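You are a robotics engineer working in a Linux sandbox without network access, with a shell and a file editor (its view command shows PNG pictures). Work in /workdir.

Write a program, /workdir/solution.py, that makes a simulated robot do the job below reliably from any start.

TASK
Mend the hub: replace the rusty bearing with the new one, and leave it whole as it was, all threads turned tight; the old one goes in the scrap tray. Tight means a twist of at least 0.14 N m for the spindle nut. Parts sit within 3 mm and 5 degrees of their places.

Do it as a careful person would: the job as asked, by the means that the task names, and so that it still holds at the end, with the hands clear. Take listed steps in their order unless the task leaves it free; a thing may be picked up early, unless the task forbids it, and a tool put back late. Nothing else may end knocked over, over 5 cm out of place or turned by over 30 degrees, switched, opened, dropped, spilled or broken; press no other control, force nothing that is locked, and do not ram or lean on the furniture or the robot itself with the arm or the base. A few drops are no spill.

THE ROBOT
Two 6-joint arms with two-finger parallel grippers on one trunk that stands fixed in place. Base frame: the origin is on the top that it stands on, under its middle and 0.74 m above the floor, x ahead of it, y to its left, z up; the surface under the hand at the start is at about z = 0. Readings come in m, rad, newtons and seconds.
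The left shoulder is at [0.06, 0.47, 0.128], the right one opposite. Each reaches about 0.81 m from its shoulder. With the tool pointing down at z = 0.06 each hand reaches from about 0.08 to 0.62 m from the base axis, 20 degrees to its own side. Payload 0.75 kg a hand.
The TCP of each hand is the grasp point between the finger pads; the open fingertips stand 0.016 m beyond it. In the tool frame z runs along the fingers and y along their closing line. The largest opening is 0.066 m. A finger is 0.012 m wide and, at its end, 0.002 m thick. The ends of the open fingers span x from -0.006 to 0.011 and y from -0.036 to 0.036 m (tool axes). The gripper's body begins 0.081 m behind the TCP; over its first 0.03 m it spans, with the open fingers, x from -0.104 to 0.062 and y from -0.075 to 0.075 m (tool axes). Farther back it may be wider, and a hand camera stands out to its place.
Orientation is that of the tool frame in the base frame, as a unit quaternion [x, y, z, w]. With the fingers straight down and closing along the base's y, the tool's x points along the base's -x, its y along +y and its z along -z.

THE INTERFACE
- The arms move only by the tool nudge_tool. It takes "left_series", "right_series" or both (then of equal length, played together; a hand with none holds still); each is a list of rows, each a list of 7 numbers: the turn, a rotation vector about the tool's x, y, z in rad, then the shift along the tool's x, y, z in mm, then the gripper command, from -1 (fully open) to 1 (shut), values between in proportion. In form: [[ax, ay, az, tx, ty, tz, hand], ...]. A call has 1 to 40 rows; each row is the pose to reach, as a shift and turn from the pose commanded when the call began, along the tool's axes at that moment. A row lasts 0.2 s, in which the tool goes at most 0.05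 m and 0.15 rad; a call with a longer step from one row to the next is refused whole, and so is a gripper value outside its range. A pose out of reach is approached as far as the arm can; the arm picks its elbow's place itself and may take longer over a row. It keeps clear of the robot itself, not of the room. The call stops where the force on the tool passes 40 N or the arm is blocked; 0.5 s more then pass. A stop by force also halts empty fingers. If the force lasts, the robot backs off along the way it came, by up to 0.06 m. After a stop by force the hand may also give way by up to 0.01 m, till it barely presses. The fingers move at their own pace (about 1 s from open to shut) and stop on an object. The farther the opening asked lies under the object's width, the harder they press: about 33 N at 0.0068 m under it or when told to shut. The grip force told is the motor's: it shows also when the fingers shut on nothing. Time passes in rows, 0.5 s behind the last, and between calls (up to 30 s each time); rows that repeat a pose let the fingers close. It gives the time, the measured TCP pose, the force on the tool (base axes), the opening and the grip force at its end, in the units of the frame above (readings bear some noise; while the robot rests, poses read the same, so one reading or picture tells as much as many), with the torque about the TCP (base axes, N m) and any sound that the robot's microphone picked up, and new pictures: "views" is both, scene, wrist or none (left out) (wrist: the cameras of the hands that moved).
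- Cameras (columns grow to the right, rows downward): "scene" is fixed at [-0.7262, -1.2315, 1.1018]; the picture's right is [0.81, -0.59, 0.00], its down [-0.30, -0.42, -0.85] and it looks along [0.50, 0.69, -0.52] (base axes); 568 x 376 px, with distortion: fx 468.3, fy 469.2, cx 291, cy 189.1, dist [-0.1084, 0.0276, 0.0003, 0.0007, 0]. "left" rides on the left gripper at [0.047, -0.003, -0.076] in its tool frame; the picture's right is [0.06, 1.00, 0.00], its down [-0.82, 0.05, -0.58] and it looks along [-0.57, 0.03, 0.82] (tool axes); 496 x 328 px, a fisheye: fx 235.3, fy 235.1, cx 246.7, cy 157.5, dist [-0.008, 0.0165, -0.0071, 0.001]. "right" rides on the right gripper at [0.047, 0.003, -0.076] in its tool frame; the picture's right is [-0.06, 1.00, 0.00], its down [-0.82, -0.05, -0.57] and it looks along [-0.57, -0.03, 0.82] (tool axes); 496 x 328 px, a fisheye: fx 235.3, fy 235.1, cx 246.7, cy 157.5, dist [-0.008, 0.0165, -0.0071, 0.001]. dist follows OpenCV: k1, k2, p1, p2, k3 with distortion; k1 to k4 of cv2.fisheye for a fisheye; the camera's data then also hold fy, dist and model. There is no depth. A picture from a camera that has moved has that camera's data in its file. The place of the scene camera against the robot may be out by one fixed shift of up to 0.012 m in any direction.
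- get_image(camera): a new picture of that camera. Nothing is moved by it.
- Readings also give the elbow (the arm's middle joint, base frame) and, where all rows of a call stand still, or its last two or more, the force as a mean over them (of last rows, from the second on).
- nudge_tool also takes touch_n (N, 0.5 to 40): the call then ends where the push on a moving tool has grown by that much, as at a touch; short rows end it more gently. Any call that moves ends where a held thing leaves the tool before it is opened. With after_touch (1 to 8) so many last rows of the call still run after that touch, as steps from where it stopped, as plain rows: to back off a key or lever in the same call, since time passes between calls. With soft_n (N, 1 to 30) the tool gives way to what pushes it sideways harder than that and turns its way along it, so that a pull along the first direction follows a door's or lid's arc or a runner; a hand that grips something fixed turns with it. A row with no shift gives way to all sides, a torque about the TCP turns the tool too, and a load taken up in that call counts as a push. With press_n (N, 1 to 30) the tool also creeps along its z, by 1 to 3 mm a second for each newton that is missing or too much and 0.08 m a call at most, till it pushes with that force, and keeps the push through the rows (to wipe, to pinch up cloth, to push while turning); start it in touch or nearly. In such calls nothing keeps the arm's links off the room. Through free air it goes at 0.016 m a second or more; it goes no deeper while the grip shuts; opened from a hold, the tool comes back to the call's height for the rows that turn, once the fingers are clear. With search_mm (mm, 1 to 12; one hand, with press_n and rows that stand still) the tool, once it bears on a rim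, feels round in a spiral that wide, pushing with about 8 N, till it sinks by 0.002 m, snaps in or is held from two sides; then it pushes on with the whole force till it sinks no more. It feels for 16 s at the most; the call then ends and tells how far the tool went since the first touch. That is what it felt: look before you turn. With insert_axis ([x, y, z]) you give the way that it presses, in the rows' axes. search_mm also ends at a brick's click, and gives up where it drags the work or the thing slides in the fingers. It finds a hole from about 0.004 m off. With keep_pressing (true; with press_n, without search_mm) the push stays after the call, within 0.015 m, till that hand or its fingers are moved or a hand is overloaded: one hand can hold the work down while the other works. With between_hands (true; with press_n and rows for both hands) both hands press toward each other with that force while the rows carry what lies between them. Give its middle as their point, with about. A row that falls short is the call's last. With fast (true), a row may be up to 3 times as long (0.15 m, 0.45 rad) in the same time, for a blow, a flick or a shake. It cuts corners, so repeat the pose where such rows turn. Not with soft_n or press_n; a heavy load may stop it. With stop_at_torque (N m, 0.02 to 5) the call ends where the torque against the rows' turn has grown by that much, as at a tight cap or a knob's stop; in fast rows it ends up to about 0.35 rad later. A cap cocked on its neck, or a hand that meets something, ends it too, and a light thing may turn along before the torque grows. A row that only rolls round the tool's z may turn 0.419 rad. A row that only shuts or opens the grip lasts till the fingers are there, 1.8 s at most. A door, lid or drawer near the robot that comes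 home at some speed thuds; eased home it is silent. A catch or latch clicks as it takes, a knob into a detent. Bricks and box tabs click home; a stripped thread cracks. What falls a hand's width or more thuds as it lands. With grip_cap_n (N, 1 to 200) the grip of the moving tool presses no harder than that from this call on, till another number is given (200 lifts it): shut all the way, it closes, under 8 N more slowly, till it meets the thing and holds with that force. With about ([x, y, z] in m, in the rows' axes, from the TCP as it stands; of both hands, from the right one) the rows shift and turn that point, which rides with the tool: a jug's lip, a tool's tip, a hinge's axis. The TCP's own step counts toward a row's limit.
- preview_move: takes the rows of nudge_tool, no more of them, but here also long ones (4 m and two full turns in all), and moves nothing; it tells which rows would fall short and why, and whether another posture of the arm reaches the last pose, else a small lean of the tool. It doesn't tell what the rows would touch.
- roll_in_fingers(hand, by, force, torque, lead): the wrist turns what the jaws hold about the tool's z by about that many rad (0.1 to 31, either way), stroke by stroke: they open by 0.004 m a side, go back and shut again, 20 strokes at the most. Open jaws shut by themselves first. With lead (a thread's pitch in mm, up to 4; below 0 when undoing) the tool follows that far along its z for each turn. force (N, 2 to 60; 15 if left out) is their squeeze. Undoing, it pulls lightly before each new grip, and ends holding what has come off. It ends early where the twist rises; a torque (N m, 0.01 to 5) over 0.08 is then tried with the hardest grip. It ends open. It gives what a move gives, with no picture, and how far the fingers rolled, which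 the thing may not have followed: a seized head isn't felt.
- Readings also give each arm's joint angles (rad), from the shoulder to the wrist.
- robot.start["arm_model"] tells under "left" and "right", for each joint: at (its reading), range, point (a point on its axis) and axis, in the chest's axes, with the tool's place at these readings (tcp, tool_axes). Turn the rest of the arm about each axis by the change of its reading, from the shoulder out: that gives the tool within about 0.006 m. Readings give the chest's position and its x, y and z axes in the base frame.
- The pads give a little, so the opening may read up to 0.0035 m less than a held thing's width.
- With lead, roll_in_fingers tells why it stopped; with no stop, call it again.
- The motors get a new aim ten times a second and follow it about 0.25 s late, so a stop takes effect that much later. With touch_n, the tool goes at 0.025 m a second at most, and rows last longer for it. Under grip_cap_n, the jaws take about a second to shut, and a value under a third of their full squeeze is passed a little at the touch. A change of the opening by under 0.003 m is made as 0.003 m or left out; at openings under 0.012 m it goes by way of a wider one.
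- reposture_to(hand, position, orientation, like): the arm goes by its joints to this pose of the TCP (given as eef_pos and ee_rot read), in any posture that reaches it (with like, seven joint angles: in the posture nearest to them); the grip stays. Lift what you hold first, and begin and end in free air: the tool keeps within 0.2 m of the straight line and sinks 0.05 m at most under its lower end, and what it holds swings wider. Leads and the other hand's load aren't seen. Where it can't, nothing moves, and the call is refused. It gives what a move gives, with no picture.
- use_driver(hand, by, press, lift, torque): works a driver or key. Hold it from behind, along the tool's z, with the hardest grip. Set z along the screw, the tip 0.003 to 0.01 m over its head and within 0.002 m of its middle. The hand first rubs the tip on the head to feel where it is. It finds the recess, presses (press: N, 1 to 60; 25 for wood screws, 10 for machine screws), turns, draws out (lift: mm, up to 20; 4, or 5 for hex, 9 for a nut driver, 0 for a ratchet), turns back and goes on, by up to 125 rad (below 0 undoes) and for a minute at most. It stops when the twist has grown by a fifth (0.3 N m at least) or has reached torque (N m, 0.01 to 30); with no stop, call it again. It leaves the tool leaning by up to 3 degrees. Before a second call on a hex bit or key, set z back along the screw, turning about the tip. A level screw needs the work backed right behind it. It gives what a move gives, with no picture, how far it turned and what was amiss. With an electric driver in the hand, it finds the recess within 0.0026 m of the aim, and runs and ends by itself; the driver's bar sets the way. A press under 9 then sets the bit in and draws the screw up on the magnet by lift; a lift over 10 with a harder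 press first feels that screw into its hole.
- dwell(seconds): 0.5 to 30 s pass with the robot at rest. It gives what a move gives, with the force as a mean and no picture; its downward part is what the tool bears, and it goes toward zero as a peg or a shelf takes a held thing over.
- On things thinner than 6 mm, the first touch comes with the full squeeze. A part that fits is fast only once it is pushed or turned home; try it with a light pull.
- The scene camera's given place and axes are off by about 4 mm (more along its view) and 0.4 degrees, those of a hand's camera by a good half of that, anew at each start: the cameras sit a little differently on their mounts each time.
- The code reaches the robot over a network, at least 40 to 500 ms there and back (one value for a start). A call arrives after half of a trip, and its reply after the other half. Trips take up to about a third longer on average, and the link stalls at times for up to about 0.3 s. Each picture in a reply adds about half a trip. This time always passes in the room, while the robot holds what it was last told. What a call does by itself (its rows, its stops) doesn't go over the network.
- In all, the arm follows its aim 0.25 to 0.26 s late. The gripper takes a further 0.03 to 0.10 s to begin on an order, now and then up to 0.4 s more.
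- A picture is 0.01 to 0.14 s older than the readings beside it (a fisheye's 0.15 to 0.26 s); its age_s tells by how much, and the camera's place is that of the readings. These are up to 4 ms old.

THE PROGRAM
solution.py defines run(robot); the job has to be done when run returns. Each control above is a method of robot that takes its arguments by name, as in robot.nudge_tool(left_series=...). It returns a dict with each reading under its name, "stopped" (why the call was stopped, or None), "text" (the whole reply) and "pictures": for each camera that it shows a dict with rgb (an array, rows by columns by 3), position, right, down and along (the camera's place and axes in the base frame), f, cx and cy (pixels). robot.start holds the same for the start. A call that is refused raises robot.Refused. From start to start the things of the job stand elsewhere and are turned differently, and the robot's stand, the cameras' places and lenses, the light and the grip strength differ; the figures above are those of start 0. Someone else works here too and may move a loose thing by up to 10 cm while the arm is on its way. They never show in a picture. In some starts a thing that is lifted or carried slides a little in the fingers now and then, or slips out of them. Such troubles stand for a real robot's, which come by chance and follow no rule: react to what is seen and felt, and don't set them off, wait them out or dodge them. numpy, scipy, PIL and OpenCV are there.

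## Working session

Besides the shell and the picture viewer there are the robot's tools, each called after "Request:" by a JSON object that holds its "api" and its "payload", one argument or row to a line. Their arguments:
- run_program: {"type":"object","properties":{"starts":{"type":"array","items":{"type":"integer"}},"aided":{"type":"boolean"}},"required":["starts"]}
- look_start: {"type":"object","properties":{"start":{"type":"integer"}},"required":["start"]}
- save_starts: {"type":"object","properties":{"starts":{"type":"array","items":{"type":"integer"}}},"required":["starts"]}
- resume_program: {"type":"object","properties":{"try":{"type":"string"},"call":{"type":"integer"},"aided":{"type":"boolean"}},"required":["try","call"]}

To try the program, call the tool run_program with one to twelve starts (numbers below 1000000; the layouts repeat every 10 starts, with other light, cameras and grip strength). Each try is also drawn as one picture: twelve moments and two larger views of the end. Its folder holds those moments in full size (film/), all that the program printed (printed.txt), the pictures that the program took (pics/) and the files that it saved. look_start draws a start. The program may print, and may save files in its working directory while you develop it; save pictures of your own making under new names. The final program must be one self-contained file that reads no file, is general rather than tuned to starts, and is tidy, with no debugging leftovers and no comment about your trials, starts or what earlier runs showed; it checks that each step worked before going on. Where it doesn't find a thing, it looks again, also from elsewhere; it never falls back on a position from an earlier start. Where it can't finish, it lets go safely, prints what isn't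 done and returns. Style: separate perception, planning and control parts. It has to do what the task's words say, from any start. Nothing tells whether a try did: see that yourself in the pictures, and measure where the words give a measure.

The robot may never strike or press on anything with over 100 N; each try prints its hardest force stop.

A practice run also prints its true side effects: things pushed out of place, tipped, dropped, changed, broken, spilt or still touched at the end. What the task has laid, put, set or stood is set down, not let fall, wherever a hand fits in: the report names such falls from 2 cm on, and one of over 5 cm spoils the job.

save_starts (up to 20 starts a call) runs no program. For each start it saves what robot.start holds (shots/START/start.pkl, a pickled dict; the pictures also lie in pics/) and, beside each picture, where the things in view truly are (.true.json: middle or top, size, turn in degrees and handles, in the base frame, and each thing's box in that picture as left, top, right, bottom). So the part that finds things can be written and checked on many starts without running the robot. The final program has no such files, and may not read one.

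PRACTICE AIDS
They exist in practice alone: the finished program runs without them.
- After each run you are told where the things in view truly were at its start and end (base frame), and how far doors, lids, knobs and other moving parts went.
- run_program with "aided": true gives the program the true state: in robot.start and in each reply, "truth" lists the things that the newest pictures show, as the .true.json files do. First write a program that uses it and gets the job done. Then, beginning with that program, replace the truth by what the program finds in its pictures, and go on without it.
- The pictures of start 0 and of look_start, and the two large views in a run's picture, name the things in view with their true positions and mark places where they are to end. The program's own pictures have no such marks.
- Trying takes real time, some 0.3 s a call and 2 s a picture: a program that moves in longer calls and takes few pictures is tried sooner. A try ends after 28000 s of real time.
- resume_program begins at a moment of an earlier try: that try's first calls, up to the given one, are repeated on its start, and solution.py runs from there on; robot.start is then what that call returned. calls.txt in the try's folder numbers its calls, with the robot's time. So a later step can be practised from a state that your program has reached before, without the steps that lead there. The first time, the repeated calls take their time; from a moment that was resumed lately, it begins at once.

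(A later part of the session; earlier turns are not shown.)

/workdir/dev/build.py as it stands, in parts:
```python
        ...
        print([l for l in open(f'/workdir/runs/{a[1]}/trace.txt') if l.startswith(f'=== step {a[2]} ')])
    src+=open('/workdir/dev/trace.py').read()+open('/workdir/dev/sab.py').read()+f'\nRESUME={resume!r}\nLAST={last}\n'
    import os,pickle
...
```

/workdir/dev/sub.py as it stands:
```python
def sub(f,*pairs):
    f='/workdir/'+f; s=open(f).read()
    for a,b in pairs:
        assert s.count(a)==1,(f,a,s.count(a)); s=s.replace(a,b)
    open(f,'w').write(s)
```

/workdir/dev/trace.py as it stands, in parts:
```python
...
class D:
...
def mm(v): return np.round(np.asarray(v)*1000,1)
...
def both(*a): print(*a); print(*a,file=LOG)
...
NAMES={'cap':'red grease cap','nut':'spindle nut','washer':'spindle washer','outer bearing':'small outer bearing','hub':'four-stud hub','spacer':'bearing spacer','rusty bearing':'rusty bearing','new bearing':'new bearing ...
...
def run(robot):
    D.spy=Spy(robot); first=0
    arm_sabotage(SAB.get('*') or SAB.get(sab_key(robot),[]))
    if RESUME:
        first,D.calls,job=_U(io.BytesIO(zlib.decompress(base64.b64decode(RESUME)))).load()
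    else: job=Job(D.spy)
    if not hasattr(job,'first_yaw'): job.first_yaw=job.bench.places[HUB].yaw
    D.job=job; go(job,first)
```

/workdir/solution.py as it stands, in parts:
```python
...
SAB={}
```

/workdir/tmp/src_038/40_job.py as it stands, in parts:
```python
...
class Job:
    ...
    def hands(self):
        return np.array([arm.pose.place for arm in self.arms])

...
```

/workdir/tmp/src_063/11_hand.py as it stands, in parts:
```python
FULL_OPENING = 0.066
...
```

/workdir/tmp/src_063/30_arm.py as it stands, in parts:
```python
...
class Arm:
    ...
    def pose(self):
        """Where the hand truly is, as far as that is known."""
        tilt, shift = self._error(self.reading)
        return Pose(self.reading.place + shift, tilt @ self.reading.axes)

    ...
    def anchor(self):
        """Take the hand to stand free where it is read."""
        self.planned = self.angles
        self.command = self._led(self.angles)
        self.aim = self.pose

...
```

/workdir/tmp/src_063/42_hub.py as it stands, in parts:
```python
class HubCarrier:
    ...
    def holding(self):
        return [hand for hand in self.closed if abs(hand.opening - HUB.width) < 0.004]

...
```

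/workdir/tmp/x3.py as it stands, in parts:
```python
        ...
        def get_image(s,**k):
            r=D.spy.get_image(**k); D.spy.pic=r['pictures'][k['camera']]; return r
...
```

```bash
cd /workdir && cp -r src tmp/src_066 && cat > dev/sab.py <<'EOF'

# ===== deliberate drops, to practise the recoveries (development only) =====
def sab_key(robot): return '%.3f'%robot.start['left_eef_pos'][1]+'%.3f'%robot.start['right_eef_pos'][2]
def arm_sabotage(cfg,robot):
    """cfg: mean = rows between drops of small parts; hub = [(nth carry, row, side)]; first = rows to the first drop"""
    if not cfg: return
    globals()['TRIES']=cfg.get('tries',4)
    rng=np.random.default_rng(int(robot.start['pictures']['scene']['rgb'].sum())%100000+cfg.get('seed',0))
    st=dict(air=False,left=cfg.get('first',int(rng.integers(1,2*cfg.get('mean',10**6)))),calm=False,hubrows=None,n=0)
    def flag(owner,name,before=None,after=None):
        f=getattr(owner,name)
        def g(self,*a,**k):
            if before: before(self)
            r=f(self,*a,**k)
            if after: after(self)
            return r
        setattr(owner,name,g)
    flag(Hand,'draw_up',after=lambda h: st.update(air=h.load.part.name in cfg.get('parts',NAMES)))
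    flag(Arm,'lower',before=lambda h: st.update(air=False))
    flag(Job,'recover',before=lambda j: st.update(calm=True))
    flag(Job,'attempt',after=lambda j: st.update(calm=False))
    def hub_on(c):
        st['n']+=1; st['hubrows']=None
        for nth,row,side in cfg.get('hub',[]):
            if nth==st['n']: st['hubrows']=[row,side]
    flag(HubCarrier,'lift',after=hub_on)
    inner=send
    def drop(rows,arm,k,what):
        for a in rows: rows[a]=[list(r) for r in rows[a][:k+2]]
        for r in rows[arm][k:]: r[6]=float(np.clip(1-2*(arm.opening+0.02)/FULL_OPENING,-1,1))
        inner(rows)
        for a in rows: a.anchor()
        inner({arm:[[0.0]*6+[rows[arm][-1][6]]]*4}); inner({arm:[[0.0]*6+[1.0]]*2})
        t=[t for t in D.spy.get_image(camera='scene').get('truth',[]) if t['name']==NAMES[what] and 'centre' in t]
        both('   SAB',D.calls,what,arm.side,'hand',mm(arm.pose.place-D.job.bench.axis),'->',*[(mm(np.subtract(x['centre'],D.job.bench.axis)).round().tolist(),x['tilt']) for x in t])
        arm.stopped='SAB'
        return False
    def sent(rows,**o):
        n=len(next(iter(rows.values())))
        if st['hubrows'] and len(rows)==2 and len(D.job.carrier.holding())==2:
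            k,side=st['hubrows']
            if k<n: st['hubrows']=None; return drop(dict(rows),D.job.hands[side],k,'hub')
            st['hubrows'][0]-=n
        for arm in rows:
            if arm.load and st['air'] and not st['calm'] and not o and len(rows)==1 and arm.jaw>0:
                if st['left']<n:
                    k=st['left']; st['left']=int(rng.integers(1,2*cfg['mean'])); st['air']=False
                    return drop(dict(rows),arm,k,arm.load.part.name)
                st['left']-=n
        return inner(rows,**o)
    globals()['send']=sent
EOF
python3 - <<'EOF'
import sys; sys.path.insert(0,'dev')
from sub import sub
sub('dev/trace.py',("arm_sabotage(SAB.get('*') or SAB.get(sab_key(robot),[]))","arm_sabotage(SAB.get('*') or SAB.get(sab_key(robot)),robot)"))
EOF
SAB="{'*':dict(mean=60)}" python3 dev/build.py dev
```

```text
built 2349 lines
undefined [] unused [] [] long []
```

Request:
{"api": "run_program", "payload": {
  "starts": [0,1,2,4],
  "aided": true
}}

```text
start 0: the program ran to its end; ended at 2110 s after 1079 calls; force stops 0; side effects: none; picture: runs/067_start0/film.png
truly, at the start (base frame, m): new bearing middle [0.151, -0.19, 0.008], turned 143.0 degrees; four-stud hub middle [0.14, 0.05, 0.076], turned -90.0 degrees; red grease cap middle [0.14, 0.05, 0.125], turned -90.0 degrees; scrap tray top [0.054, 0.26, 0.004], turned -103.0 degrees; hub leaflet middle [0.447, 0.123, 0.133], turned -99.0 degrees; scrap tray middle [0.054, 0.26, 0.014], turned -103.0 degrees
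truly, at the end (base frame, m): four-stud hub middle [0.14, 0.051, 0.076], turned -98.0 degrees; small outer bearing middle [0.14, 0.05, 0.098], turned -98.0 degrees; spindle washer middle [0.14, 0.049, 0.108], turned 116.0 degrees; spindle nut middle [0.14, 0.05, 0.118], turned 99.0 degrees; red grease cap middle [0.411, 0.458, 0.024], turned -177.0 degrees; rusty bearing middle [0.055, 0.258, 0.012], turned -88.0 degrees; scrap tray top [0.054, 0.26, 0.004], turned -103.0 degrees; scrap tray middle [0.054, 0.26, 0.014], turned -103.0 degrees; hub leaflet middle [0.447, 0.123, 0.133], turned -99.0 degrees
   SAB 297 spacer left hand [ 59.9  63.2 169.7] -> ([-20.0, 189.0, 14.0], 0)
297 Mishap: the left arm was stopped on its way: SAB.
   SAB 379 new bearing right hand [ -0.2   1.8 155.1] -> ([-0.0, -2.0, 53.0], 0)
379 Mishap: the right arm was stopped: SAB.
   SAB 457 spacer left hand [  0.2  -0.3 155.6] -> ([-0.0, -2.0, 75.0], 0)
457 Mishap: the left arm was stopped: SAB.
   SAB 623 washer left hand [ -0.6   2.8 146. ] -> ([-0.0, -2.0, 108.0], 0)
623 Mishap: the left arm was stopped on its way: SAB.
   SAB 809 cap left hand [ 35.7  61.4 173.5] -> ([281.0, 406.0, 24.0], 99)
809 Mishap: the left arm was stopped on its way: SAB.
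896 Mishap: the fingers do not find the cap.
985 Mishap: the fingers do not find the cap.
1073 Mishap: the fingers do not find the cap.
=== TROUBLE 19 1073 no more tries

start 1: the program ran to its end; ended at 1079 s after 602 calls; force stops 0; side effects: none; picture: runs/067_start1/film.png
truly, at the start (base frame, m): new bearing middle [0.027, -0.176, 0.008], turned -72.0 degrees; four-stud hub middle [0.14, -0.05, 0.076], turned -90.0 degrees; red grease cap middle [0.14, -0.05, 0.125], turned -90.0 degrees; scrap tray top [0.164, 0.168, 0.004], turned -91.0 degrees; hub leaflet middle [0.416, 0.058, 0.133], turned -98.0 degrees; scrap tray middle [0.164, 0.168, 0.014], turned -91.0 degrees
truly, at the end (base frame, m): new bearing middle [0.236, -0.207, 0.008], turned 136.0 degrees; four-stud hub middle [0.139, -0.05, 0.076], turned -98.0 degrees; small outer bearing middle [0.14, -0.05, 0.098], turned -97.0 degrees; spindle washer middle [0.14, -0.05, 0.108], turned -97.0 degrees; spindle nut middle [0.195, -0.298, 0.008], turned -42.0 degrees; red grease cap middle [-0.013, -0.238, 0.018], turned -136.0 degrees; scrap tray top [0.164, 0.168, 0.004], turned -91.0 degrees; scrap tray middle [0.164, 0.168, 0.014], turned -91.0 degrees; hub leaflet middle [0.416, 0.058, 0.133], turned -98.0 degrees
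   SAB 46 new bearing right hand [ -61.8 -130.6  182.4] -> ([-113.0, -133.0, 8.0], 0)
46 Mishap: the right arm was stopped on its way: SAB.
249 Mishap: the fingers do not find the washer.
375 Mishap: the fingers do not find the washer.
520 Mishap: the fingers do not find the washer.
596 Mishap: the washer is not where it was.
=== TROUBLE 6 596 no more tries

start 2: the program ran to its end; ended at 965 s after 468 calls; force stops 0; side effects: none; picture: runs/067_start2/film.png
truly, at the start (base frame, m): new bearing middle [0.181, 0.196, 0.008], turned 2.0 degrees; four-stud hub middle [0.16, 0.05, 0.076], turned 90.0 degrees; red grease cap middle [0.16, 0.05, 0.125], turned 90.0 degrees; scrap tray top [0.132, -0.114, 0.004], turned 97.0 degrees
truly, at the end (base frame, m): new bearing middle [0.181, 0.197, 0.008], turned 2.0 degrees; bearing spacer middle [0.255, 0.178, 0.014], turned -172.0 degrees; four-stud hub middle [0.266, -0.135, 0.036], turned 91.0 degrees; small outer bearing middle [0.266, -0.136, 0.058], turned 92.0 degrees; spindle washer middle [0.028, 0.164, 0.002], turned -169.0 degrees; spindle nut middle [0.094, 0.175, 0.008], turned 55.0 degrees; red grease cap middle [0.292, 0.115, 0.018], turned -130.0 degrees; rusty bearing middle [0.16, 0.05, 0.053], turned 98.0 degrees; scrap tray top [0.132, -0.114, 0.004], turned 97.0 degrees; scrap tray middle [0.132, -0.114, 0.014], turned 97.0 degrees
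   SAB 51 cap left hand [125.1  65.9  56. ] -> ([136.0, 69.0, 18.0], 0)
51 Mishap: the left arm was stopped: SAB.
   SAB 315 spacer left hand [ 96.1 132.9  53.5] -> ([73.0, 120.0, 13.0], 90)
315 Mishap: the left arm was stopped: SAB.
378 Mishap: the rusty bearing slipped from the fingers.
405 Mishap: the rusty bearing slipped from the fingers.
432 Mishap: the rusty bearing slipped from the fingers.
462 Mishap: the rusty bearing slipped from the fingers.
=== TROUBLE 12 462 no more tries

start 4: the program ran to its end; ended at 844 s after 475 calls; force stops 0; side effects: none; picture: runs/067_start4/film.png
truly, at the start (base frame, m): new bearing middle [0.132, -0.12, 0.008], turned 32.0 degrees; four-stud hub middle [0.14, 0.05, 0.076], turned -90.0 degrees; red grease cap middle [0.14, 0.05, 0.125], turned -90.0 degrees; scrap tray top [0.085, 0.246, 0.004], turned -79.0 degrees; hub leaflet middle [0.388, 0.146, 0.133], turned -81.0 degrees; scrap tray middle [0.085, 0.246, 0.014], turned -79.0 degrees
truly, at the end (base frame, m): new bearing middle [0.132, -0.12, 0.008], turned 32.0 degrees; four-stud hub middle [0.141, 0.051, 0.076], turned -93.0 degrees; small outer bearing middle [0.14, 0.05, 0.098], turned -93.0 degrees; spindle washer middle [0.14, 0.05, 0.108], turned -93.0 degrees; spindle nut middle [0.201, 0.188, 0.008], turned -62.0 degrees; red grease cap middle [-0.032, 0.156, 0.018], turned -12.0 degrees; scrap tray top [0.085, 0.246, 0.004], turned -79.0 degrees; scrap tray middle [0.085, 0.246, 0.014], turned -79.0 degrees; hub leaflet middle [0.388, 0.146, 0.133], turned -81.0 degrees
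176 Mishap: the fingers do not find the washer.
307 Mishap: the washer is not where it was.
455 Mishap: the washer is not where it was.
470 Mishap: the washer is not where it was.
=== TROUBLE 6 470 no more tries
```

```bash
cd /workdir; for s in 1 4; do echo "== $s"; n=$(grep -n "=== step 6" runs/067_start$s/trace.txt | head -1 | cut -d: -f1); sed -n "$n,\$p" runs/067_start$s/trace.txt | grep -v "examine\|survey\|find_\|settle\|fit_twice.*tilt 8\|fit_twice.*tilt 9\|yaw -\?[0-9] s0\...) $" | cut -c1-170 | head -64; grep "fit_hub" runs/067_start$s/trace.txt | head -12 | cut -c1-150; done
```

```text
== 1
=== step 6 after call 237 take off the washer
 237  > stow washer
 237   > take washer
 237    > reach_seat washer
 246       .. r [137.9 -49.9 131.6] off[1.6 0.4 0.6] F[1. 2. 5.] Tz0.00 w0.0355
 247       .. r [137.9 -50.4 129.2] off[ 1.6 -0.1  1.2] F[ 0.  4. 12.] Tz-0.02 w0.0355
 247     . lower n2 True r [137.9 -50.4 129.2] off[ 1.6 -0.1  1.2] F[ 0.  4. 12.] Tz-0.02 w0.0355
 248    < reach_seat P([136.  -52.9 106. ] tilt 0.0 yaw 0 s0.00)
 249    . jaws n1  r [136.1 -50.  129.1] off[-1.8  0.4 -0.1] F[ 0.  6. -1.] Tz-0.04 w0.0174
 249 Mishap: the fingers do not find the washer.
 249  > recover washer
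 252   . jaws n1  r [137.9 -50.1 128.9] off[ 1.8 -0.1 -0.2] F[ 1. 10.  3.] Tz-0.01 w0.0233
 253   > locate washer
 258     W spindle nut [0.195, -0.298, 0.008] tilt 0 yaw -42.0 was [0.141, -0.052, 0.149] 90.0
 263     ~ fit_twice pic 263 P([135.4 -53.7 105.7] tilt 0.1 yaw -0 s0.44) uter bearing d[-4.6 -3.7 15.7] t0 y-98.0 | indle washer d[-4.6 -3.7 -0.8] t0 y-97.0
 263    > see_seat right washer
 268     ~ fit pic 268 P([136.  -52.8 106. ] tilt 0.1 yaw 0 s0.54) uter bearing d[-4.  -2.8 16. ] t0 y-98.0 | indle washer d[-4.  -2.8 -0.5] t0 y-97.0
 268    < see_seat P([136.  -52.8 106. ] tilt 0.1 yaw 0 s0.54)
 362  > stow washer
 362   > take washer
 362    > reach_seat washer
 371       .. r [135.7 -53.2 129.3] off[-0.7 -2.6 -1.5] F[ 0. -3.  3.] Tz-0.01 w0.0359
 372       .. r [135.8 -53.1 129. ] off[-0.6 -2.5  1.2] F[-1. -3. 10.] Tz-0.04 w0.0359
 373       .. r [135.9 -52.9 129. ] off[-0.5 -2.3  4.2] F[ 0. -0. 15.] Tz-0.08 w0.0359
 373     . lower n3 True r [135.9 -52.9 129. ] off[-0.5 -2.3  4.2] F[ 0. -0. 15.] Tz-0.08 w0.0359
 374    < reach_seat P([136.  -52.9 106. ] tilt 0.0 yaw 0 s0.00)
 375    . jaws n1  r [135.5 -52.9 129. ] off[-0.4  0.   0. ] F[0. 7. 3.] Tz-0.03 w0.0174
 375 Mishap: the fingers do not find the washer.
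 375  > recover washer
 378   . jaws n1  r [135.7 -53.  128.9] off[ 0.2 -0.1 -0.1] F[1. 6. 3.] Tz-0.03 w0.0233
 379   > locate washer
 389     ~ fit_twice pic 389 P([135.  -53.9 106. ] tilt 0.0 yaw 0 s0.43) uter bearing d[-5.  -3.9 16. ] t0 y-97.0 | indle washer d[-5.  -3.9 -0.5] t0 y-97.0
 389    > see_seat right washer
 394     ~ fit pic 394 P([136.  -52.8 105.6] tilt 0.1 yaw 0 s0.52) uter bearing d[-4.  -2.8 15.6] t0 y-97.0 | indle washer d[-4.  -2.8 -0.9] t0 y-97.0
 394    < see_seat P([136.  -52.8 105.6] tilt 0.1 yaw 0 s0.52)
 508  > stow washer
 508   > take washer
 508    > reach_seat washer
 517       .. r [137.4 -49.7 130.9] off[ 0.9  0.8 -0.1] F[-0.  2.  5.] Tz-0.01 w0.0359
 518       .. r [137.6 -49.7 129. ] off[1.1 0.8 1. ] F[ 1.  7. 13.] Tz-0.04 w0.0359
 518     . lower n2 True r [137.6 -49.7 129. ] off[1.1 0.8 1. ] F[ 1.  7. 13.] Tz-0.04 w0.0359
 519    < reach_seat P([136.  -52.9 106. ] tilt 0.0 yaw 0 s0.00)
 520    . jaws n1  r [136.3 -49.4 129. ] off[-1.3  0.3  0. ] F[-1.  7.  3.] Tz-0.04 w0.0174
 520 Mishap: the fingers do not find the washer.
 520  > recover washer
 523   . jaws n1  r [136.7 -50.1 128. ] off[ 0.4 -0.7 -1. ] F[0. 7. 1.] Tz0.00 w0.0233
 524   > locate washer
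 534     ~ fit_twice pic 534 P([134.7 -53.7 105.8] tilt 0.1 yaw -0 s0.40) uter bearing d[-5.3 -3.7 15.8] t0 y-97.0 | indle washer d[-5.3 -3.7 -0.7] t0 y-97.0
 534    > see_seat right washer
 539     ~ fit pic 539 P([135.8 -52.4 105.2] tilt 0.1 yaw -0 s0.55) uter bearing d[-4.2 -2.4 15.2] t0 y-97.0 | indle washer d[-4.2 -2.4 -1.3] t0 y-97.0
 539    < see_seat P([135.8 -52.4 105.2] tilt 0.1 yaw -0 s0.55)
 591  > stow washer
 591   > take washer
 591    > reach_for washer
 591     > grasp left washer P([100.2 178.1  14.3] tilt 89.9 yaw 176 s0.61) 0.051 ()
 591     < grasp (-3.222 -0.75)
 596     ~ fit pic 596 P([107.5 168.8  13.9] tilt 89.9 yaw 176 s0.26) 
 596 Mishap: the washer is not where it was.
=== TROUBLE 6 596 no more tries
 599  > give_up
 599  > give_up
   8    ~ fit_hub pic 8 P([138.  -57.5  42.2] tilt 1.8 yaw 42 s0.60) our-stud hub d[-2.  -7.5  2.2] t0 y-90.0
  10    ~ fit_hub pic 10 P([136.3 -53.   40.1] tilt 0.1 yaw 42 s0.58) our-stud hub d[-3.7 -3.   0.1] t0 y-90.0
  15    ~ fit_hub pic 15 P([144.5 -48.   38.5] tilt 1.6 yaw -42 s0.55) our-stud hub d[ 4.5  2.  -1.5] t0 y-90.0
  17    ~ fit_hub pic 17 P([135.6 -52.7  40.5] tilt 0.1 yaw -45 s0.54) our-stud hub d[-4.4 -2.7  0.5] t0 y-90.0
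  99    ~ fit_hub pic 99 P([138.5 -52.5  41.4] tilt 0.1 yaw -45 s0.57) our-stud hub d[-1.5 -2.5  1.4] t0 y-90.0
 104    ~ fit_hub pic 104 P([136.1 -53.3  40. ] tilt 0.1 yaw -42 s0.56) our-stud hub d[-3.9 -3.3  0. ] t0 y-90.0
== 4
=== step 6 after call 166 take off the washer
 166  > stow washer
 166   > take washer
 166    > reach_seat washer
 173       .. l [140.2  49.4 131.5] off[ 0.2 -1.1  0.4] F[ 0. -3.  6.] Tz0.04 w0.0357
 174       .. l [139.9  49.7 129.6] off[-0.1 -0.8  1.5] F[ 0. -6. 13.] Tz-0.02 w0.0357
 174     . lower n2 True l [139.9  49.7 129.6] off[-0.1 -0.8  1.5] F[ 0. -6. 13.] Tz-0.02 w0.0357
 175    < reach_seat P([139.7  52.8 106. ] tilt 0.0 yaw 0 s0.00)
 176    . jaws n1  l [140.5  49.8 129.9] off[0.6 0.1 0.3] F[-0. -3.  0.] Tz0.02 w0.0174
 176 Mishap: the fingers do not find the washer.
 176  > recover washer
 178   . jaws n1  l [141.4  49.9 129.7] off[ 0.9  0.1 -0.2] F[ 0. -1. -0.] Tz-0.01 w0.0234
 180   > locate washer
 185     W spindle nut [0.201, 0.188, 0.008] tilt 0 yaw -62.0 was [0.139, 0.052, 0.151] 88.0
 190     ~ fit_twice pic 190 P([140.5  53.1 105.7] tilt 0.1 yaw -0 s0.38) uter bearing d[ 0.5  3.1 15.7] t0 y-113.0 | indle washer d[ 0.5  3.1 -0.8] t0 y-112.0
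 190    > see_seat left washer
 195     ~ fit pic 195 P([140.3  52.9 104.8] tilt 0.1 yaw -0 s0.53) uter bearing d[ 0.3  2.9 14.8] t0 y-113.0 | indle washer d[ 0.3  2.9 -1.7] t0 y-112.0
 195    < see_seat P([140.3  52.9 104.8] tilt 0.1 yaw -0 s0.53)
 236     W four-stud hub [0.141, 0.051, 0.076] tilt 0 yaw -109.0 was [0.141, 0.05, 0.076] -114.0
 241     W four-stud hub [0.141, 0.051, 0.076] tilt 0 yaw -106.0 was [0.141, 0.051, 0.076] -109.0
 258     ~ fit_twice pic 258 P([ 133.3 -114.7    3.3] tilt 0.1 yaw -0 s0.33) new bearing d[1.3 5.3 3.3] t0 y32.0
 300  > stow washer
 300   > take washer
 300    > reach_for washer
 300     > grasp left washer P([67.4 73.8 14.9] tilt 85.7 yaw 179 s0.48) 0.051 ()
 300     < grasp (-3.195 0)
 307     ~ fit pic 307 P([ 70.5 102.1  15.1] tilt 85.8 yaw 177 s0.31) 
 307 Mishap: the washer is not where it was.
 307  > recover washer
 310   > locate washer
 361     W four-stud hub [0.142, 0.05, 0.076] tilt 0 yaw -97.0 was [0.141, 0.051, 0.076] -106.0
 366     W four-stud hub [0.141, 0.051, 0.076] tilt 0 yaw -93.0 was [0.142, 0.05, 0.076] -97.0
 393     ~ fit_twice pic 393 P([ 133.5 -115.1    3.8] tilt 0.1 yaw 0 s0.35) new bearing d[1.5 4.9 3.8] t0 y32.0
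 405     ~ fit_twice pic 405 P([140.9  52.6 105.6] tilt 0.1 yaw -0 s0.34) uter bearing d[ 0.9  2.6 15.6] t0 y-93.0 | indle washer d[ 0.9  2.6 -0.9] t0 y-93.0
 405    > see_seat left washer
 410     ~ fit pic 410 P([140.3  52.6 105.1] tilt 0.1 yaw -0 s0.56) uter bearing d[ 0.3  2.6 15.1] t0 y-93.0 | indle washer d[ 0.3  2.6 -1.4] t0 y-93.0
 410    < see_seat P([140.3  52.6 105.1] tilt 0.1 yaw -0 s0.56)
 450  > stow washer
 450   > take washer
 450    > reach_for washer
 450     > grasp left washer P([67.  68.  14.6] tilt 88.1 yaw 178 s0.57) 0.051 (arr)
 450     < grasp (-0.02465 0.3)
 455     ~ fit pic 455 P([67.6 77.4 14.8] tilt 88.2 yaw 178 s0.31) 
 455 Mishap: the washer is not where it was.
 455  > recover washer
 458   > locate washer
 465  > stow washer
 465   > take washer
 465    > reach_for washer
 465     > grasp left washer P([85.3 72.6 14.5] tilt 89.5 yaw 167 s0.63) 0.051 (arr arr)
 465     < grasp (-0.2435 -0.35)
 470     ~ fit pic 470 P([80.2 53.1 15.8] tilt 89.4 yaw 162 s0.18) 
 470 Mishap: the washer is not where it was.
=== TROUBLE 6 470 no more tries
 473  > give_up
 473  > give_up
   9    ~ fit_hub pic 9 P([141.   52.9  36.5] tilt 0.5 yaw 43 s0.57) our-stud hub d[ 1.   2.9 -3.5] t0 y-90.0
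  11    ~ fit_hub pic 11 P([139.8  53.   39.6] tilt 0.1 yaw 43 s0.57) our-stud hub d[-0.2  3.  -0.4] t0 y-90.0
  16    ~ fit_hub pic 16 P([136.6  58.9  44.9] tilt 2.2 yaw -42 s0.59) our-stud hub d[-3.4  8.9  4.9] t0 y-90.0
  18    ~ fit_hub pic 18 P([139.9  52.9  39.8] tilt 0.0 yaw -42 s0.57) our-stud hub d[-0.1  2.9 -0.2] t0 y-90.0
  34    ~ fit_hub pic 34 P([138.5  54.8  41. ] tilt 1.5 yaw 43 s0.55) our-stud hub d[-1.5  4.8  1. ] t0 y-90.0
  36    ~ fit_hub pic 36 P([139.3  52.7  39.9] tilt 0.1 yaw 43 s0.54) our-stud hub d[-0.7  2.7 -0.1] t0 y-90.0
```

```bash
cd /workdir && for s in 1 4; do echo "== $s"; a=$(grep -n "=== step 4" runs/067_start$s/trace.txt | head -1 | cut -d: -f1); sed -n "$a,\$p" runs/067_start$s/trace.txt | grep "settle\|jaws\|~ fit" | head -22 | cut -c1-150; done; echo; for d in runs/058_* runs/063_* runs/067_*; do a=$(grep -n "=== step 6" $d/trace.txt | head -1 | cut -d: -f1); echo "$(basename $d) $(sed -n "$a,\$p" $d/trace.txt | grep -m1 "\. lower" | cut -c12-100) | $(sed -n "$a,\$p" $d/trace.txt | grep -m1 "\. jaws" | cut -c18-100)"; done
```

```text
== 1
 109     . settle n5  r [135.9 -50.8 162.8] off[-0.5  0.1 -1.2] F[1. 2. 6.] Tz0.01 w0.0655
 110     . settle n1  r [136.2 -50.4 133.7] off[-0.3  0.1 -0.3] F[1. 3. 4.] Tz0.00 w0.0655
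 111    . jaws n1  r [135.8 -50.4 133.3] off[-0.7  0.1 -0.7] F[-0.  4. 10.] Tz-0.01 w0.0425
 117      ~ fit_held pic 117 P([135.7 -52.6 134.9] tilt 0.2 yaw 0 s0.62) d grease cap d[-4.3 -2.6  0.4] t0 y-90.0
 121     . settle n1  r [ -17.2 -239.4   44.2] off[ 1.  -0.8  0.2] F[-1.  1.  6.] Tz0.03 w0.0425
 128      . jaws n1  r [ -15.8 -238.3   26.2] off[0.8 0.  0.1] F[-2.  2. -0.] Tz-0.07 w0.0585
 133     . settle n1  r [136.2 -50.8 162.9] off[-0.3 -0.3  1.9] F[ 2. 15.  4.] Tz0.02 w0.0659
 134     ~ fit pic 134 P([135.9 -53.3 110.9] tilt 0.0 yaw 32 s0.61) uter bearing d[-4.1 -3.3 20.9] t0 y-90.0 | indle washer d[-4.1 -3.3  4.4] t0 y-90.
 137     . settle n2  r [136.3 -52.8 130.4] off[ 0.2  0.2 -1.1] F[1. 3. 5.] Tz0.01 w0.0451
 138     . jaws n1  r [136.1 -52.4 128.8] off[ 0.   0.6 -2.7] F[-0. -0.  5.] Tz-0.07 w0.0278
 140     . jaws n1  r [135.6 -51.4 129.2] off[ 0.   1.  -0.2] F[0. 2. 6.] Tz-0.03 w0.0444
 144     . settle n3  r [135.8 -51.8 131.7] off[-0.3  0.7 -0.4] F[1. 3. 5.] Tz0.03 w0.0448
 145     . jaws n1  r [135.8 -52.2 130.7] off[-0.3  0.3 -1.4] F[ 2.  6. 13.] Tz0.04 w0.0278
 147     . jaws n1  r [135.9 -52.1 130.8] off[ 0.5  0.2 -0.4] F[0. 2. 5.] Tz-0.04 w0.0448
 151     . settle n3  r [135.4 -53.4 132.1] off[-0.8 -1.  -1.2] F[-0.  1.  5.] Tz-0.06 w0.0448
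 152     . jaws n1  r [135.8 -52.2 131.8] off[-0.4  0.2 -1.5] F[0. 6. 8.] Tz-0.01 w0.0278
 154     . jaws n1  r [136.  -52.4 131.9] off[ 0.5 -0.2 -0.4] F[0. 2. 4.] Tz-0.10 w0.0448
 157     . settle n2  r [135.6 -52.2 134.3] off[-0.5  0.8  0.6] F[0. 2. 5.] Tz-0.03 w0.0448
 158     . jaws n1  r [135.9 -51.9 133.2] off[-0.2  1.1 -0.5] F[ 0. -3.  4.] Tz0.04 w0.0278
 160     . jaws n1  r [135.6 -53.4 131.3] off[-0.2 -1.4 -2.4] F[1. 3. 4.] Tz-0.05 w0.0448
 162     . settle n1  r [135.5 -53.6 136.9] off[-0.6 -0.6  2.4] F[ 0. -0. -7.] Tz0.02 w0.0448
 163     . jaws n1  r [135.8 -52.2 138.8] off[-0.3  0.8  4.3] F[ 2.  9. -1.] Tz0.02 w0.0278
== 4
  41     . settle n5  l [140.5  50.5 163.5] off[ 0.3  0.4 -0.5] F[ 0. -5.  6.] Tz0.00 w0.0660
  42     . settle n1  l [140.   50.8 133.8] off[-0.1  0.4 -0.2] F[ 0. -4.  6.] Tz0.01 w0.0660
  43    . jaws n1  l [140.5  50.5 133.5] off[ 0.4  0.1 -0.5] F[ 1. -7. 13.] Tz0.02 w0.0423
  49      ~ fit_held pic 49 P([140.3  53.  135.9] tilt 0.3 yaw 0 s0.60) d grease cap d[0.3 3.  0.4] t1 y-90.0
  54     . settle n2  l [-27.9 159.1  43.9] off[-0.3 -0.7 -0. ] F[-1. -2.  5.] Tz-0.03 w0.0423
  61      . jaws n1  l [-28.1 159.1  26.4] off[-0.1  0.4  0.1] F[ 0.  2. -1.] Tz-0.04 w0.0585
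  66     . settle n1  l [140.   50.2 162.5] off[-0.1 -0.2  1.5] F[  3. -12.   1.] Tz-0.02 w0.0660
  67     ~ fit pic 67 P([139.9  52.8 111.5] tilt 0.0 yaw 26 s0.49) uter bearing d[-0.1  2.8 21.5] t0 y-90.0 | indle washer d[-0.1  2.8  5. ] t0 y-90.0
  69     . settle n1  l [139.9  54.3 131.9] off[0.2 1.5 0.4] F[-1. -3.  6.] Tz0.00 w0.0450
  70     . jaws n1  l [140.2  52.6 131.1] off[ 0.5 -0.2 -0.4] F[0. 1. 0.] Tz0.02 w0.0279
  72     . jaws n1  l [140.7  52.4 131.6] off[0.2 0.  0.1] F[-2.  6. -3.] Tz-0.01 w0.0447
  75     . settle n2  l [139.6  54.  132.5] off[-0.1  1.2  0.3] F[-0. -4.  6.] Tz0.02 w0.0447
  76     . jaws n1  l [139.7  52.5 130.2] off[ 0.  -0.3 -2. ] F[-1. -1.  2.] Tz0.01 w0.0276
  78     . jaws n1  l [141.   52.3 130.7] off[0.2 0.1 0.1] F[-1.  5. -3.] Tz0.02 w0.0447
  81     . settle n2  l [139.9  52.1 133.1] off[ 0.2 -0.7  0.1] F[ 1. -3.  6.] Tz-0.04 w0.0447
  82     . jaws n1  l [139.9  52.2 131.7] off[ 0.2 -0.6 -1.3] F[ 2. -7. 12.] Tz-0.01 w0.0276
  84     . jaws n1  l [140.5  52.6 132.3] off[0.1 0.4 0.1] F[-0.  6. -3.] Tz-0.02 w0.0447
  86     . settle n1  l [139.5  52.7 135.6] off[-0.2 -0.1  1.9] F[ 0.  3. -8.] Tz0.09 w0.0447
  87     . jaws n1  l [139.8  52.4 136.7] off[ 0.1 -0.4  3. ] F[ 1. -3. -5.] Tz0.00 w0.0276
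  89     . jaws n1  l [140.6  52.4 137.6] off[0.2 0.1 0.1] F[-0.  7. -2.] Tz-0.03 w0.0447
  91     . settle n1  l [139.5  53.3 131.5] off[-0.2  0.5 -3. ] F[ 0. -1.  3.] Tz-0.01 w0.0447
  92     . jaws n1  l [139.5  52.3 130.6] off[-0.2 -0.5 -3.9] F[ 0. -3.  5.] Tz0.00 w0.0276

058_start23 lower n5 True l [160.6  50.2 123.3] off[-0.1 -0.8  4.1] F[ 2. -4. 16.] Tz-0.02 w0.0354 |   l [160.5  51.2 124.1] off[-0.1  1.   0.8] F[-1.  6.  0.] Tz-0.03 w0.0316
058_start24 lower n4 True l [140.5  49.2 122.5] off[ 0.2 -0.8  0.8] F[ 2. -5. 13.] Tz0.00 w0.0355 |   l [140.5  49.1 122.7] off[ 0.  -0.1  0.2] F[ 2. -5.  1.] Tz-0.01 w0.0317
058_start25 lower n5 True l [142.8  46.5 122.9] off[ 0.3 -0.9  3.9] F[ 1. -7. 16.] Tz0.05 w0.0352 |   l [142.9  46.6 122.9] off[0.1 0.1 0. ] F[ 1. -2.  1.] Tz0.01 w0.0314
058_start26 lower n5 True l [139.2  45.5 123.3] off[ 0.1 -0.5  4.5] F[ 1. -8. 19.] Tz0.01 w0.0355 |   l [139.5  45.6 123.5] off[0.3 0.1 0.2] F[2. 1. 0.] Tz-0.01 w0.0316
058_start27 lower n5 True l [139.5  47.  123.3] off[-0.  -0.7  3.8] F[ 0. -6. 18.] Tz0.04 w0.0351 |   l [139.1  46.8 123.4] off[-0.4 -0.2  0.1] F[-1.  3. -1.] Tz-0.01 w0.0316
058_start28 lower n5 True l [133.7  41.7 122.9] off[-0.1  0.2  3.9] F[ 0. -5. 17.] Tz0.03 w0.0357 |   l [133.4  42.3 123.3] off[-0.3  0.6  0.4] F[-1.  6.  0.] Tz-0.02 w0.0316
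058_start29 lower n5 True l [138.7  43.  123.8] off[ 0.2 -0.3  4.8] F[-0. -4. 15.] Tz0.09 w0.0353 |   l [138.5  43.5 124. ] off[-0.2  0.5  0.2] F[-1. -0.  0.] Tz0.02 w0.0314
058_start30 lower n5 True l [141.2  49.5 123.1] off[ 0.5 -0.1  4.1] F[ 1. -7. 17.] Tz0.02 w0.0352 |   l [141.2  49.6 123.3] off[0.  0.1 0.2] F[ 0. -1.  0.] Tz0.04 w0.0313
058_start31 lower n5 True r [136.6 -49.9 122.9] off[-0.2  0.5  3.4] F[ 1.  7. 16.] Tz-0.01 w0.0355 |   r [135.9 -50.  123.1] off[-0.7 -0.1  0.2] F[ 0.  2. -0.] Tz0.01 w0.0314
058_start32 lower n5 True l [157.4  45.5 124.3] off[0.5 1.1 5.2] F[1. 0. 9.] Tz0.03 w0.0355 |   l [156.6  46.6 124.3] off[-0.8  1.1  0. ] F[-1.  5.  0.] Tz-0.03 w0.0318
063_start29 lower n5 True l [138.8  43.  123.3] off[ 0.8 -0.4  4.2] F[ 1. -6. 18.] Tz0.01 w0.0353 |   l [138.5  43.  123.4] off[-0.3  0.   0.1] F[ 0. -1.  1.] Tz0.04 w0.0314
063_start39 lower n4 True l [138.9  42.6 123.8] off[ 0.4 -0.3  1.4] F[ 0. -6. 15.] Tz0.03 w0.0351 |   l [138.8  42.6 123.8] off[-0.1  0.   0. ] F[ 0. -9.  5.] Tz-0.02 w0.0312
063_start43 lower n5 True l [160.9  51.  123. ] off[-0.1  0.4  3.6] F[ 0. -1. 12.] Tz-0.01 w0.0356 |   l [160.7  51.  123.1] off[-0.2  0.   0.1] F[ 2. -5.  0.] Tz-0.05 w0.0317
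063_start44 lower n5 True l [141.   49.3 123.2] off[ 1.  -0.7  4.1] F[ 2. -9. 16.] Tz0.01 w0.0357 |   l [141.   49.3 123.4] off[0.  0.  0.2] F[-1. -0.  0.] Tz0.04 w0.0316
063_start45 lower n5 True l [141.9  46.5 123.4] off[-0.5  0.   4.2] F[ 0. -6. 17.] Tz0.07 w0.0352 |   l [141.9  46.7 123.6] off[0.  0.2 0.2] F[ 0. -5.  2.] Tz0.02 w0.0304
063_start46 lower n5 True l [139.5  45.1 123.3] off[ 0.5 -1.   4.1] F[ 1. -9. 17.] Tz0.05 w0.0350 |   l [139.7  45.  123.3] off[ 0.2 -0.1  0. ] F[ 2. -8.  4.] Tz-0.06 w0.0313
063_start47 lower n5 True l [141.   47.  123.2] off[ 0.7 -1.2  4.2] F[ 1. -6. 17.] Tz0.05 w0.0353 |   l [140.9  47.  123.4] off[-0.1  0.   0.2] F[ 0. -0.  0.] Tz0.01 w0.0314
063_start48 lower n5 True l [134.   40.8 122.7] off[-0.1 -0.9  3. ] F[ 2. -9. 18.] Tz-0.03 w0.0356 |   l [133.6  40.6 122.9] off[-0.4 -0.2  0.2] F[ 2. -9.  5.] Tz-0.01 w0.0316
063_start51 lower n5 True r [136.6 -50.1 122.5] off[0.1 0.3 3.2] F[-0.  5. 17.] Tz-0.03 w0.0354 |   r [136.1 -50.  122.7] off[-0.5  0.1  0.2] F[-0. -1.  1.] Tz0.01 w0.0315
063_start52 lower n5 True l [157.1  41.9 124. ] off[ 1.2 -1.9  5. ] F[ 1. -3. 14.] Tz-0.03 w0.0353 |   l [156.7  41.  126.5] off[-0.4 -0.9  2.5] F[ 1. -2.  1.] Tz-0.04 w0.0175
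067_start0 lower n4 True l [141.2  49.4 124.4] off[0.7 0.3 2.5] F[-0. -3. 12.] Tz0.03 w0.0356 |   l [141.   49.4 124.4] off[-0.2  0.   0. ] F[-1.  2.  0.] Tz0.04 w0.0304
067_start1 lower n2 True r [137.9 -50.4 129.2] off[ 1.6 -0.1  1.2] F[ 0.  4. 12.] Tz-0.02 w0.0355 |   r [136.1 -50.  129.1] off[-1.8  0.4 -0.1] F[ 0.  6. -1.] Tz-0.04 w0.0174
067_start2 lower n5 True l [156.2  42.9 122.8] off[-0.  -0.5  3.8] F[ 0. -2. 13.] Tz0.03 w0.0354 |   l [156.2  42.4 123.2] off[ 0.  -0.5  0.4] F[ 1. -4. -0.] Tz-0.01 w0.0317
067_start4 lower n2 True l [139.9  49.7 129.6] off[-0.1 -0.8  1.5] F[ 0. -6. 13.] Tz-0.02 w0.0357 |   l [140.5  49.8 129.9] off[0.6 0.1 0.3] F[-0. -3.  0.] Tz0.02 w0.0174
```

```bash
cd /workdir && n=$(grep -n "=== step 10" runs/067_start2/trace.txt | head -1 | cut -d: -f1); sed -n "$n,\$p" runs/067_start2/trace.txt | grep "fit_fixture\|=== step\|SAB" | cut -c1-160;  n=$(grep -n "=== step 12" runs/067_start2/trace.txt | head -1 | cut -d: -f1); sed -n "$n,\$p" runs/067_start2/trace.txt | grep -v "examine\|survey\|find_" | cut -c1-150 | head -48; echo;  for d in runs/058_* runs/063_* runs/067_start0; do a=$(grep -n "=== step 12" $d/trace.txt | head -1 | cut -d: -f1); echo "$(basename $d) $(sed -n "$a,\$p" $d/trace.txt | grep -m1 "\. jaws" | cut -c18-100) $(sed -n "$a,\$p" $d/trace.txt | grep -m8 " \.\. " | sed 's/.*F\[//; s/\].*//' | awk '{printf "%d ",$NF}')"; done
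```

```text
=== step 10 after call 275 sight the bare spindle
 281    ~ fit_fixture pic 281 P([159.5  43.4   2.9] tilt 1.9 yaw 86 s0.61) 
 286    ~ fit_fixture pic 286 P([156.3  45.    1. ] tilt 0.3 yaw -4 s0.59) 
 293    ~ fit_fixture pic 293 P([155.8  46.4   1.4] tilt 0.2 yaw 85 s0.63) 
 295    ~ fit_fixture pic 295 P([155.7  45.8   0.1] tilt 0.1 yaw 85 s0.64) 
=== step 11 after call 295 take off the spacer
   SAB 315 spacer left hand [ 96.1 132.9  53.5] -> ([73.0, 120.0, 13.0], 90)
 315 Mishap: the left arm was stopped: SAB.
=== step 12 after call 366 scrap the rusty bearing
=== step 12 after call 366 scrap the rusty bearing
 366  > scrap
 366   > take rusty bearing
 366    > reach_seat rusty bearing
 375     . settle n4  r [156.4  48.2  83.2] off[ 0.2 -0.4 -0.3] F[1. 4. 4.] Tz-0.01 w0.0656
 376     . settle n1  r [156.3  48.1  65.1] off[ 0.1 -0.2 -0.4] F[-0. -1.  3.] Tz-0.02 w0.0656
 376    < reach_seat P([155.7  45.9  45. ] tilt 0.0 yaw 0 s0.00)
 377    . jaws n1  r [156.   48.2  65. ] off[-0.2 -0.1 -0.5] F[0. 3. 7.] Tz-0.04 w0.0422
 377    > draw_up
 378     !! stopped in row 4 (right hand): the held thing left the tool; the commanded pose is now the measured one
 378       .. r [155.9  49.1  77.1] off[0. 0. 0.] F[-2. -9. -4.] Tz-0.03 w0.0181
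 378 Mishap: the rusty bearing slipped from the fingers.
 378  > recover rusty bearing
 381   . jaws n1  r [156.3  49.8  76.7] off[ 0.4  0.7 -0.4] F[ 2. 10.  2.] Tz-0.02 w0.0241
 382   > locate rusty bearing
 388     . settle n1  l [143.5  25.7 208.6] off[-0.5 -1.6  0.4] F[-2. 15. -6.] Tz0.05 w0.0658
 389     W bearing spacer [0.255, 0.178, 0.014] tilt 0 yaw -172.0 was [0.228, 0.169, 0.031] 124.0
 393     . settle n1  l [167.8  64.5 208.4] off[0.3 0.  0.2] F[  3. -14.   5.] Tz0.02 w0.0658
 394     ~ fit_twice pic 394 P([156.3  44.   44.7] tilt 0.3 yaw -0 s0.41) usty bearing d[-3.7 -6.  -0.3] t0 y98.0
 394  > scrap
 394   > take rusty bearing
 394    > reach_seat rusty bearing
 401     . settle n3  r [155.5  48.4  82.6] off[-0.4 -0.1 -0.5] F[ 0. -0.  3.] Tz0.04 w0.0658
 403     . settle n2  r [156.3  48.8  65.5] off[-0.2  0.5  0. ] F[0. 3. 5.] Tz-0.01 w0.0658
 403    < reach_seat P([155.7  45.9  45. ] tilt 0.0 yaw 0 s0.00)
 404    . jaws n1  r [155.8  48.7  64.3] off[-0.7  0.4 -1.2] F[1. 3. 8.] Tz-0.04 w0.0418
 404    > draw_up
 405       .. r [156.2  49.   72.7] off[0.4 0.3 4.4] F[-0. -3. -4.] Tz0.00 w0.0365
 405 Mishap: the rusty bearing slipped from the fingers.
 405  > recover rusty bearing
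 406   !! stopped in row 6 (right hand): the held thing left the tool; the commanded pose is now the measured one
 408   . jaws n1  r [156.   48.9  75.7] off[-0.2 -0.1  3. ] F[ -5. -18.  -1.] Tz-0.03 w0.0241
 409   > locate rusty bearing
 415     . settle n1  l [142.9  25.8 207.9] off[-1.1 -1.5 -0.3] F[-3. 13. -5.] Tz0.06 w0.0658
 420     . settle n1  l [168.3  64.  208.4] off[ 0.8 -0.5  0.2] F[ 1. -2. -5.] Tz0.02 w0.0658
 421     ~ fit_twice pic 421 P([156.2  43.7  44.7] tilt 0.2 yaw -0 s0.41) usty bearing d[-3.8 -6.3 -0.3] t0 y98.0
 421  > scrap
 421   > take rusty bearing
 421    > reach_seat rusty bearing
 429     . settle n4  r [156.3  48.7  82.5] off[ 0.2  0.6 -0.2] F[1. 4. 4.] Tz0.01 w0.0660
 430     . settle n1  r [155.9  47.9  66.2] off[-0.3 -0.4  0.7] F[0. 3. 5.] Tz0.02 w0.0660
 430    < reach_seat P([155.7  45.9  45. ] tilt 0.0 yaw 0 s0.00)
 431    . jaws n1  r [156.1  48.   65.3] off[-0.1 -0.3 -0.2] F[ 3. 12. 11.] Tz-0.02 w0.0413
 431    > draw_up
 432     !! stopped in row 4 (right hand): the held thing left the tool; the commanded pose is now the measured one
 432       .. r [156.   48.4  76.8] off[0. 0. 0.] F[ -1. -10.  -5.] Tz0.00 w0.0181
 432 Mishap: the rusty bearing slipped from the fingers.
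 432  > recover rusty bearing

058_start23   r [159.6  55.6  63.1] off[-0.9 -0.6 -2.4] F[-2. -0.  6.] Tz-0.03 w0.0429 -6 -8 -7 4 4 5 5 8 
058_start24   l [141.1  48.7  65. ] off[ 0.5 -1.5 -0.4] F[-0. -2.  8.] Tz-0.03 w0.0426 -6 -9 -10 -7 5 5 5 5 
058_start25   l [142.5  47.2  63.5] off[-0.2  0.1 -2. ] F[-1.  4.  4.] Tz0.02 w0.0428 -8 -8 -8 -8 5 5 6 6 
058_start26   l [139.1  47.1  65.3] off[-0.   0.6 -0.3] F[-0.  3.  4.] Tz0.02 w0.0425 -9 -10 -8 -8 6 6 6 7 
058_start27   l [139.7  48.6  64.7] off[ 0.   1.  -0.9] F[ 2. -8. 12.] Tz0.03 w0.0429 -5 -9 -9 -7 7 6 6 5 
058_start28   l [133.3  42.2  64.6] off[-0.5  0.7 -1. ] F[1. 6. 5.] Tz-0.01 w0.0425 -9 -9 -10 -8 6 6 6 7 
058_start29   l [138.   43.6  64.1] off[-0.5  0.3 -1.4] F[ 1. -4.  6.] Tz0.03 w0.0430 -9 -9 -9 -7 6 6 6 6 
058_start30   l [141.2  50.5  64.5] off[ 0.5  0.9 -1. ] F[-1.  3.  5.] Tz0.01 w0.0432 -8 -5 -9 -8 -9 -8 6 6 
058_start31   l [136.7 -55.4  64.9] off[ 0.3  0.1 -0.6] F[-1.  0.  6.] Tz0.02 w0.0433 -7 -7 -7 -7 5 4 4 5 
058_start32   r [155.9  50.2  63.7] off[-0.8  0.4 -1.8] F[1. 5. 7.] Tz0.00 w0.0432 -7 -8 -7 -4 4 4 4 3 
063_start29   l [137.7  43.8  63.3] off[-0.8  0.4 -2.4] F[-1.  5.  4.] Tz0.00 w0.0432 -9 -7 -7 -9 6 6 5 6 
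063_start39   l [138.2  44.2  64.8] off[-0.3  1.  -0.7] F[-1.  7.  2.] Tz0.02 w0.0433 -4 -8 -8 -8 6 5 5 5 
063_start43   r [159.8  55.5  64.4] off[-1.  -0.4 -1.1] F[-2. -8.  4.] Tz0.04 w0.0428 -6 -7 -6 4 4 4 4 9 
063_start44   l [140.6  50.4  64.5] off[ 0.3  0.3 -1. ] F[ 1. -4.  9.] Tz-0.01 w0.0428 -8 -8 -7 6 6 5 6 20 
063_start45   l [141.8  48.   63.6] off[-0.9  1.  -1.9] F[ 0. -2.  8.] Tz-0.01 w0.0438 -8 -8 -9 -8 6 6 5 6 
063_start46   l [139.3  46.4  64.1] off[-0.   0.1 -1.2] F[-1.  2.  6.] Tz0.01 w0.0434 -9 -10 -9 -9 4 6 6 7 
063_start47   l [140.5  49.2  64.6] off[ 0.2  1.1 -0.9] F[ 1. -3. 10.] Tz0.02 w0.0428 -8 -8 -9 -9 6 7 7 7 
063_start48   l [133.3  42.9  63.3] off[-0.6  0.9 -2.2] F[-1.  5.  3.] Tz0.01 w0.0424 -8 -8 -9 -8 6 6 6 7 
063_start51   l [137.1 -55.5  63.5] off[ 0.6 -0.2 -1.7] F[ 1. -2.  6.] Tz0.02 w0.0432 -7 -7 -9 5 5 5 4 5 
063_start52   r [155.   48.4  64.5] off[-0.8 -0.3 -1. ] F[-0.  3.  8.] Tz-0.02 w0.0439 -3 -8 -6 3 5 4 3 11 
067_start0   l [141.5  49.8  63.6] off[ 1.2  0.4 -2.1] F[-0. -0.  7.] Tz-0.03 w0.0434 -9 -9 -9 -8 7 5 6 7 
```

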